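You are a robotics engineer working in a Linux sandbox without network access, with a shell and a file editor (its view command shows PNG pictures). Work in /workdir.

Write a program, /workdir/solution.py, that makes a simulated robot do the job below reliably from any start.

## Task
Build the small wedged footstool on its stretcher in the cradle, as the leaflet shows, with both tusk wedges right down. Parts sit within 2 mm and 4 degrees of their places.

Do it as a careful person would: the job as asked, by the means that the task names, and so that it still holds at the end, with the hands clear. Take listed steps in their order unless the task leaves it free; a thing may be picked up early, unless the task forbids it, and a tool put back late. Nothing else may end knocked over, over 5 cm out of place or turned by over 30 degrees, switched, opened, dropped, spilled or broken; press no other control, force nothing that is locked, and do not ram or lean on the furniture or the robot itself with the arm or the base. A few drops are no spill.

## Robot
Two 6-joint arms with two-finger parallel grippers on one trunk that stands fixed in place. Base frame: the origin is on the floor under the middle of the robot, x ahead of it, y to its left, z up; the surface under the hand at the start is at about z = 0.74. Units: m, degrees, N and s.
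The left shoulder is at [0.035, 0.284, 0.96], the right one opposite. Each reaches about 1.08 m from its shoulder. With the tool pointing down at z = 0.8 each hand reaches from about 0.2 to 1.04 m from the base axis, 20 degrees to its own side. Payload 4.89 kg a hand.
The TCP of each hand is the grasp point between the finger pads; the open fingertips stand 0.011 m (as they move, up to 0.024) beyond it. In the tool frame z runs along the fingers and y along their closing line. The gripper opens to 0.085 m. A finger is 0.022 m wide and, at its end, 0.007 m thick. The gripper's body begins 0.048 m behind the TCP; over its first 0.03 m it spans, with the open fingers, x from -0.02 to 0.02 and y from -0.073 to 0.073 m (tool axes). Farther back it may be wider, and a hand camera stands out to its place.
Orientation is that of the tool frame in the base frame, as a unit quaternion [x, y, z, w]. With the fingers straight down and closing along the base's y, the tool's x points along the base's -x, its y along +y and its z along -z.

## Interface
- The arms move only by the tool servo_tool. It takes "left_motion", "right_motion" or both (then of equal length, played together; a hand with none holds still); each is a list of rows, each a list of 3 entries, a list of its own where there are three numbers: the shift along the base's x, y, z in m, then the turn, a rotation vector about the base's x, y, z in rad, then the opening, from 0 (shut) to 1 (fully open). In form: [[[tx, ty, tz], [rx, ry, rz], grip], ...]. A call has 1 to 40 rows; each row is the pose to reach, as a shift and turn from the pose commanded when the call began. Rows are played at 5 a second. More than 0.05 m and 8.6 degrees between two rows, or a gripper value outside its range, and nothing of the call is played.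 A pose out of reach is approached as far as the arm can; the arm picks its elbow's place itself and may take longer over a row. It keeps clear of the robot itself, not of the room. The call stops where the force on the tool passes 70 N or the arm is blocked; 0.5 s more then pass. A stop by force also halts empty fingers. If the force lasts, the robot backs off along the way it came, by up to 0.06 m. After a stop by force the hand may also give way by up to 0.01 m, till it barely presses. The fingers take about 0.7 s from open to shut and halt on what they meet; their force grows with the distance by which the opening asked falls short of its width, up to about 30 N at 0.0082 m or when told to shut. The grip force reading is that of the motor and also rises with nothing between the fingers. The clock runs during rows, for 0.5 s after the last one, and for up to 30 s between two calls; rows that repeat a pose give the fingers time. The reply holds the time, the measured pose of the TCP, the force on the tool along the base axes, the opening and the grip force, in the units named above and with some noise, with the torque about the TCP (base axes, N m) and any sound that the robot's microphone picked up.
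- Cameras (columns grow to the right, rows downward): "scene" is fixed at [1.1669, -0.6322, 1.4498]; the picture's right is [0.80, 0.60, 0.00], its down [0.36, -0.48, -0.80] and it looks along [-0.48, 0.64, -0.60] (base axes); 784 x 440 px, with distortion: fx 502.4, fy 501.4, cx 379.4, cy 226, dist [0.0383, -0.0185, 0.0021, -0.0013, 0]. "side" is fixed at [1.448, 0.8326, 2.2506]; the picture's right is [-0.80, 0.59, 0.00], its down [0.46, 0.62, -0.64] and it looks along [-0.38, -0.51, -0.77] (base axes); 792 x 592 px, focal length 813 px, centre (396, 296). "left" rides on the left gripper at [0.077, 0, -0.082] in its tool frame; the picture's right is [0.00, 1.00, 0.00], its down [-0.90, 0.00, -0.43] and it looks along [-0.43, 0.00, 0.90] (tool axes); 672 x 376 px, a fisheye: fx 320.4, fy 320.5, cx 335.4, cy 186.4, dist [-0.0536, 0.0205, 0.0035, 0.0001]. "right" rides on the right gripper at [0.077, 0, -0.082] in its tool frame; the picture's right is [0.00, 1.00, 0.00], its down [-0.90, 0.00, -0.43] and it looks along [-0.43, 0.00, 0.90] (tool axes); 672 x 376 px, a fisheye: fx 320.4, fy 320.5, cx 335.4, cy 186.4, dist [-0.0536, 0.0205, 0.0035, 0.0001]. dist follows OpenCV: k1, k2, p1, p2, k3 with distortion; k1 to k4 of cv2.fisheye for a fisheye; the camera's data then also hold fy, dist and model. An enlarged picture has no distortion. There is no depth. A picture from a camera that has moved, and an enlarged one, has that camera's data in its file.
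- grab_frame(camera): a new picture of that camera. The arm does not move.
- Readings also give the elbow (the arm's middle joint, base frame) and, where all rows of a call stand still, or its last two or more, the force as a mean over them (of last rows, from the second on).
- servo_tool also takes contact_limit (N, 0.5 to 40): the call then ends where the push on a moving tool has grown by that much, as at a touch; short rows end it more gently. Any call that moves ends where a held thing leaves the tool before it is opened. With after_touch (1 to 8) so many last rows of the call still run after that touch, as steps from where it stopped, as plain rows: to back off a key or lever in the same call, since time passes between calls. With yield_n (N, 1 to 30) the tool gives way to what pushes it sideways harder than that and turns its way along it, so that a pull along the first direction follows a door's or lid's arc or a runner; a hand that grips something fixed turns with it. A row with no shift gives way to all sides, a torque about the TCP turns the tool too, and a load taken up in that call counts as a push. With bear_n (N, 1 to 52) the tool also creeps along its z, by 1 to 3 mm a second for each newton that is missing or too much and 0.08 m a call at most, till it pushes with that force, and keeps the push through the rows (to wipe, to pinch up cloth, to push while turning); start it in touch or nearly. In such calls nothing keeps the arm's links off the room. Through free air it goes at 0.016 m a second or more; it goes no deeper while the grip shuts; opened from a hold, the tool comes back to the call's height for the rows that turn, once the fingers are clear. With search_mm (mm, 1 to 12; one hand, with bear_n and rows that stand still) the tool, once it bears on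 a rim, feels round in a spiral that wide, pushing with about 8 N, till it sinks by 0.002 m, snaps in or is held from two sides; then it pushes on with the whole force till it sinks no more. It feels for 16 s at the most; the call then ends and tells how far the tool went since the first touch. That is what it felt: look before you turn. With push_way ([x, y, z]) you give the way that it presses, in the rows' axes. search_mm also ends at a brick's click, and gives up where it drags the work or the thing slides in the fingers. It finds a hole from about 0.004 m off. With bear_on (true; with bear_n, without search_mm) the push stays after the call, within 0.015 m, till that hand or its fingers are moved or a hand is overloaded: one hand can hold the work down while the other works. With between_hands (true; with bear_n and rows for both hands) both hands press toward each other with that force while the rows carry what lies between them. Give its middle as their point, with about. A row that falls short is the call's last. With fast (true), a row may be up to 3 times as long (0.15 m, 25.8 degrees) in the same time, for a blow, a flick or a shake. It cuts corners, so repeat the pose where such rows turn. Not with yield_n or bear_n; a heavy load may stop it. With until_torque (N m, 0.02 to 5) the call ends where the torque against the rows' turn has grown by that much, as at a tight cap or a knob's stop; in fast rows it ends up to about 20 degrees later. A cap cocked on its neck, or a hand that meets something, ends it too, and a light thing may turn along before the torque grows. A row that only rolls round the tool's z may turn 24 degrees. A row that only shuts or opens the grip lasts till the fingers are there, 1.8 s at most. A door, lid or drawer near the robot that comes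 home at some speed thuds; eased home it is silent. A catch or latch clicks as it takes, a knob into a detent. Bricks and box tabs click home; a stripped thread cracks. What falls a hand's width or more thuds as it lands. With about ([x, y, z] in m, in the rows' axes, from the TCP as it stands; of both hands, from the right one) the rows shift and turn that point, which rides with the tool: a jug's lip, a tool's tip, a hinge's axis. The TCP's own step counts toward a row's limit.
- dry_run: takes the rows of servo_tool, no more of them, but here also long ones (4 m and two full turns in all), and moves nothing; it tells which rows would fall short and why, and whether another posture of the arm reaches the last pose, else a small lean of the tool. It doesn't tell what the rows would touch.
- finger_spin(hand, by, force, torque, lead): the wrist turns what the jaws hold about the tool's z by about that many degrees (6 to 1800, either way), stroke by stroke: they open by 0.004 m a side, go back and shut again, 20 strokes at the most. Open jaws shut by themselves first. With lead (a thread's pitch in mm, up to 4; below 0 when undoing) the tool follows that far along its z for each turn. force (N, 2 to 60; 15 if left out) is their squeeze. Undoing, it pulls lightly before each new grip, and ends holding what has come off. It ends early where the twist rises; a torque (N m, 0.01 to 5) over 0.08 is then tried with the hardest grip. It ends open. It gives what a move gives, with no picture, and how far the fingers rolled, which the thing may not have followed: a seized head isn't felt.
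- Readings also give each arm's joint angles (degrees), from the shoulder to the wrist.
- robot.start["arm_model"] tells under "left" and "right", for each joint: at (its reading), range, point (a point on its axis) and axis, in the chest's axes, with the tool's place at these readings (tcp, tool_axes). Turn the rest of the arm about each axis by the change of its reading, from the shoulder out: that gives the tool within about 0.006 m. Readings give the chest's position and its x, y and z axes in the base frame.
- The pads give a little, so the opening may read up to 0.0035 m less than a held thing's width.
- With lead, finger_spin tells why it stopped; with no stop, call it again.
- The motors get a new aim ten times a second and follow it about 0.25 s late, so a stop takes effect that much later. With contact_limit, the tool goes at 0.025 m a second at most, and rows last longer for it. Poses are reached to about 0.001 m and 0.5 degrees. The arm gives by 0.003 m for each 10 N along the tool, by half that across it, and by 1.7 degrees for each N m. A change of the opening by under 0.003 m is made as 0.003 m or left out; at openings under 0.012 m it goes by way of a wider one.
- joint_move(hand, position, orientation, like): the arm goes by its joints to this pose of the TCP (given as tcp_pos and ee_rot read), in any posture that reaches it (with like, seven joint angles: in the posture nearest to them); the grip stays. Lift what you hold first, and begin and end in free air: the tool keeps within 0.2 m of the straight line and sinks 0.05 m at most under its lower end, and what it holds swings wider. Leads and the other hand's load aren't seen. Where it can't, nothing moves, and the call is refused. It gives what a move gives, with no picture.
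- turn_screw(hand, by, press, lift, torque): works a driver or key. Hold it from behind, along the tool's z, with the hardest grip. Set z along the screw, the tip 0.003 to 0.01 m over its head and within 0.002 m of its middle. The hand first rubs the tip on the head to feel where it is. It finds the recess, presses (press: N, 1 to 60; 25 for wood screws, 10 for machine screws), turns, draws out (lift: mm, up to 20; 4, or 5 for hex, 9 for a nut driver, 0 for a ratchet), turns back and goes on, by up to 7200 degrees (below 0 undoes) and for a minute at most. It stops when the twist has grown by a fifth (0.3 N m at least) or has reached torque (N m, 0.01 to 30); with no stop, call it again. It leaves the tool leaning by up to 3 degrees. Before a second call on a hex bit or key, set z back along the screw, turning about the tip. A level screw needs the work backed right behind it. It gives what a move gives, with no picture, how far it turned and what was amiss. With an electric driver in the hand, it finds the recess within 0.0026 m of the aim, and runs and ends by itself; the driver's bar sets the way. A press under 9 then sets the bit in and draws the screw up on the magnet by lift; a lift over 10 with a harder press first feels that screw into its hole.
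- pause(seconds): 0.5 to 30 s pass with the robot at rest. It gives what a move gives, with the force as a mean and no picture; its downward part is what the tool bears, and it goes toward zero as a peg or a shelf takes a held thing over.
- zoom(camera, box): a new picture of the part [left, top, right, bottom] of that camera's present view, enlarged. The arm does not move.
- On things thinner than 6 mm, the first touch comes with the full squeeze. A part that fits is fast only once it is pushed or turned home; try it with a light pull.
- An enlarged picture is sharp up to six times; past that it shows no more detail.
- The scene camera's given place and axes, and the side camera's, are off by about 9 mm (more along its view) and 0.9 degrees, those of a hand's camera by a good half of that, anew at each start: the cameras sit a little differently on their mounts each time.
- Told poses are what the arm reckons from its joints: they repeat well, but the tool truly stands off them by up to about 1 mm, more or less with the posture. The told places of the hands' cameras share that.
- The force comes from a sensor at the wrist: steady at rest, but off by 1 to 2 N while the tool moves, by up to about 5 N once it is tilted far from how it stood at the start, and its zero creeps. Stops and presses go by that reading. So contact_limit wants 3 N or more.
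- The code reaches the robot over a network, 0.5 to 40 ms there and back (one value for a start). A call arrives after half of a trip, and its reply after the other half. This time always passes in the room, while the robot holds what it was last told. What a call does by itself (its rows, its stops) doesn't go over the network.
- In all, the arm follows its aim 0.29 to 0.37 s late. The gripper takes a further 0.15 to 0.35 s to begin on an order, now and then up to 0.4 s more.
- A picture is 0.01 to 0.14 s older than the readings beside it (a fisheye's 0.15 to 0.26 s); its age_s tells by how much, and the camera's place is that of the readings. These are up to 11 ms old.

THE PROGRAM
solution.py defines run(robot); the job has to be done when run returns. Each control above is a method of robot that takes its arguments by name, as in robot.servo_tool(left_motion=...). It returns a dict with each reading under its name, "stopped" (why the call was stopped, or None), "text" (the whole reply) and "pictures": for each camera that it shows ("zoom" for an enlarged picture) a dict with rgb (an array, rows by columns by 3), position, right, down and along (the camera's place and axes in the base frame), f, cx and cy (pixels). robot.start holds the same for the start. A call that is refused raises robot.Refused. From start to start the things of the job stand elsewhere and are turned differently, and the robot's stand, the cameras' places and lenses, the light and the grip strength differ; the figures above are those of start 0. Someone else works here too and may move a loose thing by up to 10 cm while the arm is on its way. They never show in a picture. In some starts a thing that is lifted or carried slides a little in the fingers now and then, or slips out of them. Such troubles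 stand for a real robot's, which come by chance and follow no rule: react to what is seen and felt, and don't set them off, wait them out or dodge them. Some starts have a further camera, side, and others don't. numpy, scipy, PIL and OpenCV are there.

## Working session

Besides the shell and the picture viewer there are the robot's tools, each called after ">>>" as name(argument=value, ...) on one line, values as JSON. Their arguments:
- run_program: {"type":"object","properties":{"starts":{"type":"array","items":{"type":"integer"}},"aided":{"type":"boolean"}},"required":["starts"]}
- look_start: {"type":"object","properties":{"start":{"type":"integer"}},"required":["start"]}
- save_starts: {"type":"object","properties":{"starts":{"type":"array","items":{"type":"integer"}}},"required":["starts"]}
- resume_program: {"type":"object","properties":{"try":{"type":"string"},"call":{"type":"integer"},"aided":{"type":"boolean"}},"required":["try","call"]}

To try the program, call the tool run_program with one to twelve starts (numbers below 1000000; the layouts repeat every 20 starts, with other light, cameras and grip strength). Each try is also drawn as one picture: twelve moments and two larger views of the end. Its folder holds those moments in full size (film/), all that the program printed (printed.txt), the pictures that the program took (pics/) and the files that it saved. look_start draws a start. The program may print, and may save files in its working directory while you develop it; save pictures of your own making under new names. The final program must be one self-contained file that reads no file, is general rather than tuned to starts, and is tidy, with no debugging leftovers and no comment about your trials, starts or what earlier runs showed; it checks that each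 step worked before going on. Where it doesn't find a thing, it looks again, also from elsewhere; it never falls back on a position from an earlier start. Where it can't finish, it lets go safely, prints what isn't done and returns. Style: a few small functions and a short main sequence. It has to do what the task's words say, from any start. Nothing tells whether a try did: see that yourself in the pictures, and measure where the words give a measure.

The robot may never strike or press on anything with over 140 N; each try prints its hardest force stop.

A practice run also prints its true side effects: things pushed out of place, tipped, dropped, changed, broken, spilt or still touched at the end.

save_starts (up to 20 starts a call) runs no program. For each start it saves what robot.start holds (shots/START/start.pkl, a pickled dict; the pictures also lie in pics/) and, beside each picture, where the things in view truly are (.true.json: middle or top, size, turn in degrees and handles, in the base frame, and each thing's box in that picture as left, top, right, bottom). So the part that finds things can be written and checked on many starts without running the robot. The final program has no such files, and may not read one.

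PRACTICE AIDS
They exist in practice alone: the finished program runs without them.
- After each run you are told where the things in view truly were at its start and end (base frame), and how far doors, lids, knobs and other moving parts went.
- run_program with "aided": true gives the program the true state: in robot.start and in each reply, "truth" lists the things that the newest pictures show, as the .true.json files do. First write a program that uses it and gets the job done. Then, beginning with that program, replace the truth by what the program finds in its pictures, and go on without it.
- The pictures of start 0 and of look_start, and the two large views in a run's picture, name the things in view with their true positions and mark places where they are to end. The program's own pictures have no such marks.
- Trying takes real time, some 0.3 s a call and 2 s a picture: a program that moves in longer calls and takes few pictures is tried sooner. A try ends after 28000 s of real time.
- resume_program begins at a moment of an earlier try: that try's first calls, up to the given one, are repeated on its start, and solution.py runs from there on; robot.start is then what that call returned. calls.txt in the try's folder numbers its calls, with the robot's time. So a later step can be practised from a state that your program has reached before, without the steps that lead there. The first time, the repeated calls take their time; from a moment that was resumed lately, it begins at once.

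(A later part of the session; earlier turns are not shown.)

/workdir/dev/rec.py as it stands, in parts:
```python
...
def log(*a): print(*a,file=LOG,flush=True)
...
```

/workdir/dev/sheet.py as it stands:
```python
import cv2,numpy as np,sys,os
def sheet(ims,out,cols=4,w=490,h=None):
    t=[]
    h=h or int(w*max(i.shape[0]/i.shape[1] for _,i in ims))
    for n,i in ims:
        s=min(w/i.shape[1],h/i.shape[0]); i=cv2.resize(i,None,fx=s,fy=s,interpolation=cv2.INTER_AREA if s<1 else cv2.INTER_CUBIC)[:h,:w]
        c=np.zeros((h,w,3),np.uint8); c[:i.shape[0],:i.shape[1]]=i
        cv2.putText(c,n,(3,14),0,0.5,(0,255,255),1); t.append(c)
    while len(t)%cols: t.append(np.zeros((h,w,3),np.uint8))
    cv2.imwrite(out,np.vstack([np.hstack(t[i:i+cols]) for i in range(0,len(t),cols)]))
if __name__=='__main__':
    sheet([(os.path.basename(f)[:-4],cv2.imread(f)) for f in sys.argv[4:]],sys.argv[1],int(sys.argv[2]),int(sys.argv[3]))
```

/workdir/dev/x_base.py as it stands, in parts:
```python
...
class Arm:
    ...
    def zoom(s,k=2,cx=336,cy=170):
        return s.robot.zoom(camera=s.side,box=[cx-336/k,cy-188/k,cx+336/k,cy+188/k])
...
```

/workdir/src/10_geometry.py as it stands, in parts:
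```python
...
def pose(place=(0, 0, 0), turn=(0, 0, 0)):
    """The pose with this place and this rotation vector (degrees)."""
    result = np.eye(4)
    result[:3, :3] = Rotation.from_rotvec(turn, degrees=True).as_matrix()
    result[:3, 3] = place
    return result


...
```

```bash
cd /workdir && grep -v "ZOOM" runs/011_start0/log.txt | awk '!/^    [0-9]/ || / (6|8|10|11|12) \[/' | sed 's/; the commanded pose is now the measured one//; s/  */ /g' | cut -c1-210 | head -120
```

```text
> survey
> overview
 fit stretcher 1 sup 0.74 moved [-0. 0.1 0. 0. -0.1 -0. ] 
 fit end 1 sup 0.71 moved [-0. -0.3 -0. -0.1 0. 0. ] err [-0.5 -1. -0.3] true [0.68, -0.295, 0.826] yaw 90.0 tilt 0
 fit end 1 sup 0.73 moved [ 0. 0.4 0.4 -0. 0.1 0. ] err [-0.1 -0.3 -0.2] true [0.655, 0.26, 0.826] yaw -180.0 tilt 0
 fit seat 1 sup 0.82 moved [-0. 0.3 0.4 -0.1 -0. -0. ] err [-0.1 -0.5 -0.2] true [0.805, 0.265, 0.772] yaw 90.0 tilt 0
 fit wedge 1 sup 0.78 moved [ 0.2 -0.6 0. 0.2 -0.1 0. ] err [-0.3 -1.4 0.2] true [0.84, -0.32, 0.788] yaw 90.0 tilt 0
 fit wedge 1 sup 0.75 moved [ 0. -0.6 -0.2 0.1 0. 0.1] err [-0.4 -1.4 -0. ] true [0.84, -0.26, 0.788] yaw 90.0 tilt 0
 fit leaflet 1 sup 0.47 moved [ 0.3 1.8 -1.2 -0. 0. -0.3] 
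 fit leaflet 2 sup 0.79 moved [ 4.6 0.8 5.6 -0. -0. 0. ] 
== STEP g t 75.5 str [ 0.1 0. 0.3 -0.1 -0. -0. ]
> bring [end end]
> inspect right [end] 1
 fit end 1 sup 0.74 moved [ 0.2 0.1 -0.7 0. -0. 0. ] err [-0.3 -0.5 -0.6] true [0.68, -0.295, 0.826] yaw 90.0 tilt 0
> take right end grasp([ -0. 0. 54. 127. 127. 0.] w18 c0)
 fit end 1 sup 0.82 moved [ 0.2 0. 0.1 0. -0. -0. ] err [-0. -0.5 -0.6] true [0.68, -0.295, 0.826] yaw 90.0 tilt 0
 92.4 right 16 6 [ 680.2 -295. 878.7] F [0.0, 0.6, 0.3] gap 0.0281 0.0
> lower right end goal(stretcher [-147. -0. -2. 0. -0. -0.])
> sight right end stretcher
 fit end held 1 sup 0.77 moved [ 0.3 0. -0.9 0. 0.2 -0. ] err [-0.6 -0.8 -0.5] true [0.74, -0.177, 0.833] yaw 90.0 tilt 0
 103.1 right 5 8 [ 740.9 -176.8 878.6] F [1.2, 0.9, 2.3] gap 0.018 30.2
> release right end
> inspect right [end stretcher]
 fit end 1 sup 0.77 moved [ 0.2 -0.6 -0.5 -0.3 0.2 0. ] err [-0.1 -1.2 -0.2] true [0.741, -0.176, 0.826] yaw 90.0 tilt 0
 fit stretcher 1 sup 0.76 moved [ 0.1 -0.5 -0.5 -0.2 -0.4 -0.1] err [-0.1 -0.8 -0.8] true [0.74, -0.03, 0.828] yaw 90.0 tilt 0
== STEP g t 115.7 str [ 0.4 0.1 0.1 -0.6 0.1 -0. ]
 end -1 [62.3 1.2 -0.1 -0.6 0.1 0.1]
> slide_on end -1
> inspect right [end stretcher] 1
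 fit end 1 sup 0.66 moved [ 0.1 -0.1 -0. -0.1 0.1 -0.1] err [-0. -1.3 -0.2] true [0.741, -0.176, 0.826] yaw 90.0 tilt 0
 fit stretcher 1 sup 0.72 moved [ 0. -0.1 0.1 -0.4 0.1 0.1] err [-0.1 -0.9 -0.7] true [0.74, -0.03, 0.828] yaw 90.0 tilt 0
> take right end grasp([ 0. 0. 54. 127. 127. -0.] w18 c0)
 fit end 1 sup 0.81 moved [ 0.3 0.5 -0. 0. -0. -0. ] err [ 0.2 -0.7 -0.3] true [0.741, -0.176, 0.826] yaw 90.0 tilt 0
 128.6 right 15 6 [ 741.6 -176.3 880. ] F [0.0, 0.1, -0.4] gap 0.0276 0.0
 138.8 left 5 12 [739.8 109.5 843.3] F [0.7, 0.2, 0.2] gap 0.0 22.7
> sight right end stretcher
 fit end held 1 sup 0.79 moved [-0.2 0. -0.1 0. -0. -0. ] err [ 0.5 -0.6 -0.1] true [0.741, -0.176, 0.826] yaw 90.0 tilt 0
 146.0 right 22 8 [ 739.1 -124.2 880.4] F [0.2, 0.2, -0.7] gap 0.018 30.0
 148.3 right 8 8 [ 739.4 -111.6 881.5] F [-0.5, -5.7, -0.3] gap 0.018 29.6
> release right end
> inspect right [stretcher end]
 fit stretcher 1 sup 0.65 moved [-0. -0.3 0. 0.4 -0.1 -0.2] err [ 0.1 -1.1 -0.6] true [0.74, -0.03, 0.828] yaw 90.0 tilt 0
 fit end 1 sup 0.47 moved [ 0.1 -2.5 -1.3 0.1 0.4 0.1] err [-0.2 -0. 0.1] true [0.74, -0.115, 0.826] yaw 90.0 tilt 0
 fit end 2 sup 0.73 moved [ 0.2 -0.7 -1. 0.7 0. 0.1] err [-0. -0.8 -0.9] true [0.74, -0.115, 0.826] yaw 90.0 tilt 0
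== STEP g t 166.0 str [-0.4 -0.3 0. -0.6 0.1 -0.3]
 end -1 [ 0.7 0.3 -0.1 -0.5 0.1 0.2]
> bring [end]
> inspect left [end] 1
 fit end 1 sup 0.66 moved [-0. 0.2 -0.3 -0.1 -0.1 -0. ] err [-0.1 -0.1 -0.7] true [0.655, 0.26, 0.826] yaw -180.0 tilt 0
> take left end grasp([ -0. 0. 54. 127. 127. 0.] w18 c0)
 fit end 1 sup 0.74 moved [ 0.1 -0. -0. -0. 0. 0.1] err [-0.1 -0.2 -0.8] true [0.655, 0.26, 0.826] yaw -180.0 tilt 0
 184.4 left 14 6 [655.3 260.2 879.1] F [0.7, 0.0, 0.3] gap 0.0281 0.2
> lower left end goal(stretcher [147. 0. -2. -0. -0. 0.])
> sight left end stretcher
 fit end held 1 sup 0.77 moved [-0. -0. -0.3 0.2 0.2 -0.1] err [ 0. -0. -0.6] true [0.741, 0.116, 0.832] yaw -90.0 tilt 1
 206.1 left 6 8 [741.5 116.1 879.2] F [1.6, -0.5, 4.4] gap 0.018 29.9
> release left end
> inspect left [end stretcher]
 fit end 1 sup 0.72 moved [-0.1 -0.5 -0.5 0.2 0.2 0. ] err [-0. -0.5 -1. ] true [0.742, 0.116, 0.826] yaw -90.0 tilt 0
 fit stretcher 1 sup 0.71 moved [ 0.1 -0.1 -0.1 0.3 -0.1 0.3] err [ 0.4 -0.8 -1. ] true [0.74, -0.03, 0.828] yaw 90.0 tilt 0
== STEP g t 218.3 str [-0.6 -0.5 -0. -0.7 -0.2 -0.2]
 end -1 [ 0.8 -0.2 0.5 -0.7 -0.2 0.1]
 end 1 [62.4 -1. -0.2 0.5 0.1 -0. ]
> slide_on end 1
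> inspect left [end stretcher] 1
 fit end 1 sup 0.62 moved [-0.1 -0. -0.1 0.1 0.2 -0.2] err [-0.1 -0.5 -1.1] true [0.742, 0.116, 0.826] yaw -90.0 tilt 0
 fit stretcher 1 sup 0.70 moved [-0.1 0. 0. 0.4 0.4 -0.1] err [ 0.3 -0.9 -1. ] true [0.74, -0.03, 0.828] yaw 90.0 tilt 0
> take left end grasp([ 0. 0. 54. 127. 127. -0.] w18 c0)
 fit end 1 sup 0.77 moved [ 0.1 0.3 0. -0. -0. 0.1] err [-0. -0.2 -1. ] true [0.742, 0.116, 0.826] yaw -90.0 tilt 0
 230.8 left 14 6 [742. 116. 879.4] F [1.1, -0.4, 0.4] gap 0.0283 0.0
 240.5 right 5 12 [ 740.4 -169.6 842.5] F [0.1, -0.8, -0.3] gap 0.0 21.8
> sight left end stretcher
 fit end held 1 sup 0.78 moved [ 0.1 -0. -0.2 0.3 -0. -0.1] err [-0.1 0.2 -0.8] true [0.742, 0.116, 0.826] yaw -90.0 tilt 0
 246.9 left 22 8 [739.7 63.3 879.2] F [1.0, 0.7, 0.8] gap 0.018 30.1
 249.1 left 8 8 [740.4 51.5 879.3] F [0.8, 6.6, 0.1] gap 0.018 29.9
> release left end
> inspect left [stretcher end end]
 fit stretcher 1 sup 0.64 moved [ 0.2 -0.5 0.2 -0.5 -0.3 0.1] err [ 0.5 -0.7 -0.9] true [0.74, -0.03, 0.828] yaw 90.0 tilt 0
 fit end 1 sup 0.70 moved [ 0.1 -0.1 0.1 -0.1 0. -0.2] err [ 0. -0.8 -0.5] true [0.74, -0.115, 0.826] yaw 90.0 tilt 0
 fit end 1 sup 0.20 moved [-0.1 0.5 0.1 0.1 0.1 0.3] err [ 0.6 -2.8 -0.6] true [0.74, 0.056, 0.826] yaw -90.0 tilt 0
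 fit end 2 sup 0.70 moved [-0.7 2.5 -1.2 -1.1 0.6 -0.5] err [-0. -0.3 -1.8] true [0.74, 0.056, 0.826] yaw -90.0 tilt 0
== STEP g t 266.7 str [-0.1 -0.4 0.2 -0.6 -0.1 -0.1]
 end -1 [ 1.1 -0.5 0.5 -0.6 -0.3 -0.3]
 end 1 [ 2.3 0.7 -0.5 1.1 0.1 -0.2]
> slide_on end 1
> inspect left [end stretcher] 1
 fit end 1 sup 0.72 moved [-0.1 0. 1.3 -0.2 -0.4 0.1] err [ 0. -0.3 -0.2] true [0.74, 0.056, 0.826] yaw -90.0 tilt 0
 fit stretcher 1 sup 0.68 moved [-0.4 -0.1 0.6 0. 0. -0. ] err [ 0.2 -0.7 -0.4] true [0.74, -0.03, 0.828] yaw 90.0 tilt 0
> take left end grasp([ -0. -0. 53. -127. -127. -1.] w18 c0)
 fit end 1 sup 0.77 moved [ 0.3 0. -0.3 0.1 -0. -0. ] err [ 0.4 -0.1 -0.4] true [0.74, 0.056, 0.826] yaw -90.0 tilt 0
 283.3 left 16 6 [741.3 56.3 878.1] F [0.3, -0.2, 0.8] gap 0.0281 0.1
 292.6 right 5 12 [ 739.6 -170.1 842.6] F [0.1, 0.3, -0.4] gap 0.0 21.8
> sight left end stretcher
 fit end held 1 sup 0.77 moved [-0.2 -0. 0.3 -0.2 -0.1 -0. ] err [ 0.6 0.4 -0.7] true [0.74, 0.056, 0.826] yaw -90.0 tilt 0
 295.6 left 6 8 [740.6 52.2 878.4] F [1.3, 0.1, 1.2] gap 0.018 29.4 stopped in row 6 (left hand): the force on the tool changed by as much as was asked; the commanded pose now lies on the row's line, as far alo
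> release left end
> inspect left [stretcher end end]
 fit stretcher 1 sup 0.64 moved [ 0.1 1.2 -0.1 -0.1 -0.2 0.1] err [ 0.4 3.2 -0.5] true [0.74, -0.032, 0.828] yaw 90.0 tilt 0
 fit end 1 sup 0.69 moved [ 0. -0.4 0.1 0.5 0. -0. ] err [ 0.1 -0.1 -0.5] true [0.74, -0.116, 0.826] yaw 90.0 tilt 1
 fit end 1 sup 0.78 moved [-0.4 1.1 0.2 -0.9 0.3 -0.3] err [-0.1 0.3 -0.3] true [0.74, 0.054, 0.826] yaw -90.0 tilt 0
== STEP g t 312.8 str [ 1.5 -0.3 0.2 -0.7 -0. 0.1]
 end -1 [ 3.3 -0.5 0.5 -0.8 0.3 -0.5]
 end 1 [-1. 0.6 0.6 0.7 -0.1 -0.1]
> slide_on end -1
> inspect right [end stretcher] 1
 fit end 1 sup 0.70 moved [-0.3 -0.4 -0.1 0.1 -0. 0.1] err [-0.1 -0.5 -0.4] true [0.74, -0.116, 0.826] yaw 90.0 tilt 1
 fit stretcher 1 sup 0.49 moved [-0.2 -0.6 0.2 -0.1 0.3 -0.2] err [ 0.3 2.7 -0.7] true [0.74, -0.032, 0.828] yaw 90.0 tilt 0
 fit stretcher 2 sup 0.49 moved [ 0. 0. 0. -0. -0. -0.] err [ 0.3 2.7 -0.7] true [0.74, -0.032, 0.828] yaw 90.0 tilt 0
> take right end grasp([ 1. -0. 54. -127. -127. 0.] w18 c0)
 fit end 1 sup 0.83 moved [-0. 0.1 0.1 0. -0. 0. ] err [-0.2 -0.4 -0.3] true [0.74, -0.116, 0.826] yaw 90.0 tilt 1
 333.1 right 14 6 [ 740.5 -116.5 880.1] F [-0.1, 0.3, -0.4] gap 0.0281 0.1
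 342.8 left 6 12 [740. 108.9 842.4] F [0.3, 0.0, 0.2] gap 0.0 21.3
> sight right end stretcher
 fit end held 1 sup 0.79 moved [-0.2 0. -0.6 -0. -0.1 0.1] err [ 0.1 -0.7 0.2] true [0.74, -0.116, 0.826] yaw 90.0 tilt 0
 345.8 right 5 8 [ 740.4 -112.1 880.1] F [0.4, -0.7, -0.8] gap 0.018 29.9 stopped in row 5 (right hand): the force on the tool changed by as much as was asked; the commanded pose now lies on the row's line, as 
> release right end
> inspect right [stretcher end end]
 fit stretcher 1 sup 0.63 moved [-0.9 0. 0.2 0. -0. 0.1] err [-0.3 -0.3 -0.3] true [0.74, -0.029, 0.828] yaw 90.0 tilt 0
 fit end 1 sup 0.75 moved [-0.2 -1.9 -0.8 0.6 0.5 0.1] err [ 0.2 -1.3 -0.7] true [0.74, -0.114, 0.826] yaw 90.0 tilt 0
 fit end 1 sup 0.71 moved [ 0. 1.4 -0.8 -1.1 0. -0. ] err [-0.1 -0.4 -1.1] true [0.74, 0.056, 0.826] yaw -90.0 tilt 1
```

```bash
cd /workdir && cat > dev/lg.sh <<'E'
#!/bin/bash
grep -v "ZOOM" $1/log.txt | awk '!/^    [0-9]/ || / [0-9]+ [0-9]+ \[/ || /stopped|sound/' | sed 's/; the commanded pose.*//; s/the force on the tool changed by as much as was asked/TOUCH/; s/  */ /g' | cut -c1-${2:-170}
E
chmod +x dev/lg.sh; dev/lg.sh runs/011_start0 | sed -n '/bring \[wedge wedge/,$p' | grep -v "fit leaflet\|fit seat\|fit end\|overview" | head -64; grep ZOOM runs/011_start0/log.txt | awk '{printf "%s:%s ",$3,$5}' | cut -c400-
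```

```text
> bring [wedge wedge]
> inspect right [wedge] 1
 fit wedge 1 sup 0.00 moved [ 0. 0. 0. -0. 0. -0.] err [-0.4 -0.2 0.3] true [0.84, -0.261, 0.788] yaw 90.0 tilt 0
 fit wedge 2 sup 0.00 moved [ 0. 0. 0. -0. 0. -0.] err [-0.4 -0.2 0.3] true [0.84, -0.261, 0.788] yaw 90.0 tilt 0
!! Mishap: the wedge is not where it should be
> stand_clear
> survey
 fit stretcher 1 sup 0.69 moved [-0. -0.1 -0.3 -0.1 0.4 -0.1] 
 fit wedge 1 sup 0.78 moved [ 0.7 0.2 -0.8 0.1 0. -0.2] err [ 0. -0.3 -0.7] true [0.84, -0.321, 0.788] yaw 90.0 tilt 0
 fit wedge 1 sup 0.78 moved [ 0.7 0.1 -0.9 0.1 -0. -0.4] err [ 0.1 -0.4 -0.9] true [0.84, -0.261, 0.788] yaw 90.0 tilt 0
== STEP g t 543.8 str [-0.3 -0.1 0.2 -0.3 -0. 0.3]
 end -1 [ 0.3 0.2 0.1 -0.3 0.8 -0.2]
 end 1 [0.7 0.3 0.1 0.2 0.1 0. ]
> bring [wedge wedge]
> inspect right [wedge] 1
 fit wedge 1 sup 0.60 moved [-0.1 0.4 0.1 0.1 -0. 0.1] err [-0.1 0.2 -0.8] true [0.84, -0.261, 0.788] yaw 90.0 tilt 0
 fit wedge 2 sup 0.62 moved [ 3.6 2. -0.3 3.6 -6.3 -0.6] err [ 3.5 2.3 -1.1] true [0.84, -0.261, 0.788] yaw 90.0 tilt 0
> take right wedge grasp([ 8. 0. 40. 179. -0. -16.] w16 c2)
 fit wedge 1 sup 0.36 moved [-0.1 -0.4 0.1 0. 0. 0. ] err [ 3.5 1.9 -1. ] true [0.84, -0.261, 0.788] yaw 90.0 tilt 0
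 fit wedge 2 sup 0.41 moved [-0.9 -0.2 0.4 0. 0.9 -0.1] err [ 2.5 1.7 -0.6] true [0.84, -0.261, 0.788] yaw 90.0 tilt 0
!! Mishap: the wedge has moved
> stand_clear
> survey
 fit stretcher 1 sup 0.60 moved [-0.7 0.1 -0.6 0. 0.1 -0. ] 
 fit wedge 1 sup 0.80 moved [-0.5 0.2 -0.7 0.1 -0.1 0.2] err [ 0.3 -0. 0.9] true [0.84, -0.321, 0.788] yaw 90.0 tilt 0
 fit wedge 1 sup 0.61 moved [-1. -0.5 -0.2 -0.6 0.6 0.3] err [3.1 1.6 1. ] true [0.84, -0.261, 0.788] yaw 90.0 tilt 0
== STEP g t 638.2 str [-0.2 -0. 0.2 -0.2 -0.1 0.3]
 end -1 [ 0.4 0.2 0.2 -0.2 0.8 -0.1]
 end 1 [0.8 0.3 0.2 0.2 0.1 0.1]
> bring [wedge wedge]
> inspect right [wedge] 1
 fit wedge 1 sup 0.70 moved [ 0. 0.2 -0. -0.3 -0. 0. ] err [0.1 0.1 0.9] true [0.84, -0.321, 0.788] yaw 90.0 tilt 0
> take right wedge grasp([ 8. 0. 40. 179. -0. -16.] w16 c2)
 fit wedge 1 sup 0.82 moved [ 0. -0. -0. -0. 0. 0.] err [0.1 0.1 0.9] true [0.84, -0.321, 0.788] yaw 90.0 tilt 0
 658.1 right 15 6 [ 839.8 -313.3 828.9] F [-1.4, 1.4, -0.1] gap 0.0257 0.0
> lower right wedge goal(stretcher [-104. 0. 2. 0. -0. 180.])
> sight right wedge stretcher
 fit wedge held 1 sup 0.65 moved [-0.3 -0. 0.3 0.1 0.1 0. ] err [-0.4 0.4 -0.4] true [0.741, -0.134, 0.922] yaw -90.0 tilt 1
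 695.5 right 22 8 [ 739.6 -142.9 897.7] F [-0.8, 0.4, 0.0] gap 0.0161 29.6
 698.4 right 11 8 [ 739.7 -142.1 871.8] F [-1.0, 1.6, 0.9] gap 0.0161 30.2
> release right wedge
> inspect right [wedge stretcher]
 fit wedge 1 sup 0.67 moved [-1. -1.5 -0.7 0.1 -0.1 0.1] err [-1.1 -1.3 0.8] true [0.74, -0.134, 0.83] yaw -90.0 tilt 0
 fit stretcher 1 sup 0.73 moved [ 0.1 -0.3 -0.8 -0.2 -0.3 0.1] err [-0.1 -0.5 -0.4] true [0.74, -0.031, 0.828] yaw 90.0 tilt 0
== STEP g t 708.7 str [-0.9 -0.3 -0.1 -0.6 0.1 0.2]
 end -1 [-0. 0.1 0.6 -0.5 1. -0.1]
 end 1 [ 1.2 0.5 1.3 0.5 -0.1 0.1]
 wedge -1 [ 1.3 -1.4 1.2 -0.1 0.3 -0.1]
> slide_on end 1
> inspect left [end stretcher] 1
 fit stretcher 1 sup 0.66 moved [ 0.5 0.3 -0.2 0.2 -0. -0. ] err [ 0.4 -0.2 -0.5] true [0.74, -0.031, 0.828] yaw 90.0 tilt 0
> take left end grasp([ -0. 0. 54. -127. -127. -0.] w18 c0)
 726.3 left 16 6 [739.2 53.9 880.7] F [-0.1, 0.2, 0.1] gap 0.0276 0.0
 736.2 right 5 12 [ 739.8 -170.5 843.4] F [0.1, 1.0, -0.5] gap 0.0 24.5
> sight left end stretcher
 739.0 left 4 8 [739.5 51.5 881.8] F [-1.0, 6.9, -1.1] gap 0.018 29.7
> release left end
> inspect left [stretcher end end]
 fit stretcher 1 sup 0.66 moved [-0.2 -0.9 0.5 -0. 0.5 -0.3] err [ 0.1 -0.4 0.1] true [0.74, -0.031, 0.828] yaw 90.0 tilt 0
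== STEP g t 758.4 str [-1.1 -0.3 0.3 -0.1 -0. -0.1]
 end -1 [-0. 0.3 0.4 -0.1 0. -0.1]
 end 1 [ 0.6 -0.7 0.3 -0.1 0.6 0.3]
 wedge -1 [ 1.5 -1.3 1.2 0.4 0.2 0.2]
> drive_wedge wedge -1
inspect 41:inspect 42:inspect 43:take 44:sight 45:inspect 46:inspect 47:inspect 48:take 49:sight 50:inspect 51:inspect 52:inspect 53:overview 54:overview 55:overview 56:overview 57:survey 58:survey 59:survey 60:survey 61:survey 62:survey 63:survey 64:survey 65:inspect 66:take 67:overview 68:overview 69:overview 70:overview 71:survey 72:survey 73:survey 74:survey 75:survey 76:survey 77:survey 78:survey 79:inspect 80:take 81:sight 82:inspect 83:inspect 84:inspect 85:take 86:sight 87:inspect 88:inspect 89:inspect 90:inspect 91:inspect 92:take 93:sight 94:inspect 95:inspect 96:inspect 97:inspect 98:inspect 
```

```bash
cd /workdir && cat > dev/pics.sh <<'E'
#!/bin/bash
d=$1; c=$2; w=$3; shift 3; F=($(ls $d/pics/*zoom.png | sort -V)); L=""; for i in "$@"; do L="$L ${F[$i]}"; done; python /workdir/dev/sheet.py /tmp/s.png $c $w $L
E
chmod +x dev/pics.sh; dev/pics.sh runs/011_start0 5 320 52 65 66 81 82 83 98 19 20 21; dev/lg.sh runs/011_start0 | tail -22 | cut -c1-130
```

```text
 end -1 [ 1.1 -0. 0.4 -0.7 -0.3 -0.5]
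 end 1 [ 0.1 0.5 0.6 0.7 -0.1 -0.1]
 wedge -1 [ 1.2 -1.8 1. -0.3 -0.1 -0.2]
> drive_wedge wedge -1
> press right wedge
 844.9 right 10 10 [ 740.6 -138.2 886.5] F [-0.9, 0.7, 2.0] gap 0.0 24.2 stopped in row 10 (right hand): TOUCH
> inspect right [stretcher end wedge]
 fit stretcher 1 sup 0.61 moved [-0.5 -0.5 0.2 -0.2 0. -0. ] err [ 0.1 -1.2 -0. ] true [0.74, -0.03, 0.828] yaw 90.0 tilt 0
 fit end 1 sup 0.80 moved [-0.5 -0.1 0.3 0.2 -0.1 0.2] err [-0.6 -0.9 0.3] true [0.741, -0.115, 0.826] yaw 90.0 tilt 0
 fit wedge 1 sup 0.69 moved [-0.6 -1.2 0.5 0.1 0.1 0.2] err [-0.5 -1.4 0.7] true [0.741, -0.133, 0.829] yaw -90.0 tilt 0
== STEP g t 853.2 str [-0.3 -0.4 0.3 -0.8 0.1 0.3]
 end -1 [ 0.7 -0.1 0. -0.6 0.1 -0.2]
 end 1 [ 0.7 0.2 0.7 0.7 -0.3 -0. ]
 wedge -1 [ 0.7 -0.2 -0.1 -0.1 0.3 0.2]
> bring [wedge]
> inspect right [wedge] 1
 fit wedge 1 sup 0.00 moved [ 0. 0. 0. 0. -0. 0.] err [2.9 1.4 1. ] true [0.84, -0.261, 0.788] yaw 90.0 tilt 0
 fit wedge 2 sup 0.00 moved [ 0. 0. 0. 0. -0. 0.] err [2.9 1.4 1. ] true [0.84, -0.261, 0.788] yaw 90.0 tilt 0
!! Mishap: the wedge is not where it should be
> stand_clear
> stand_clear
!! time 870.5 pictures 99 cpu 36
```

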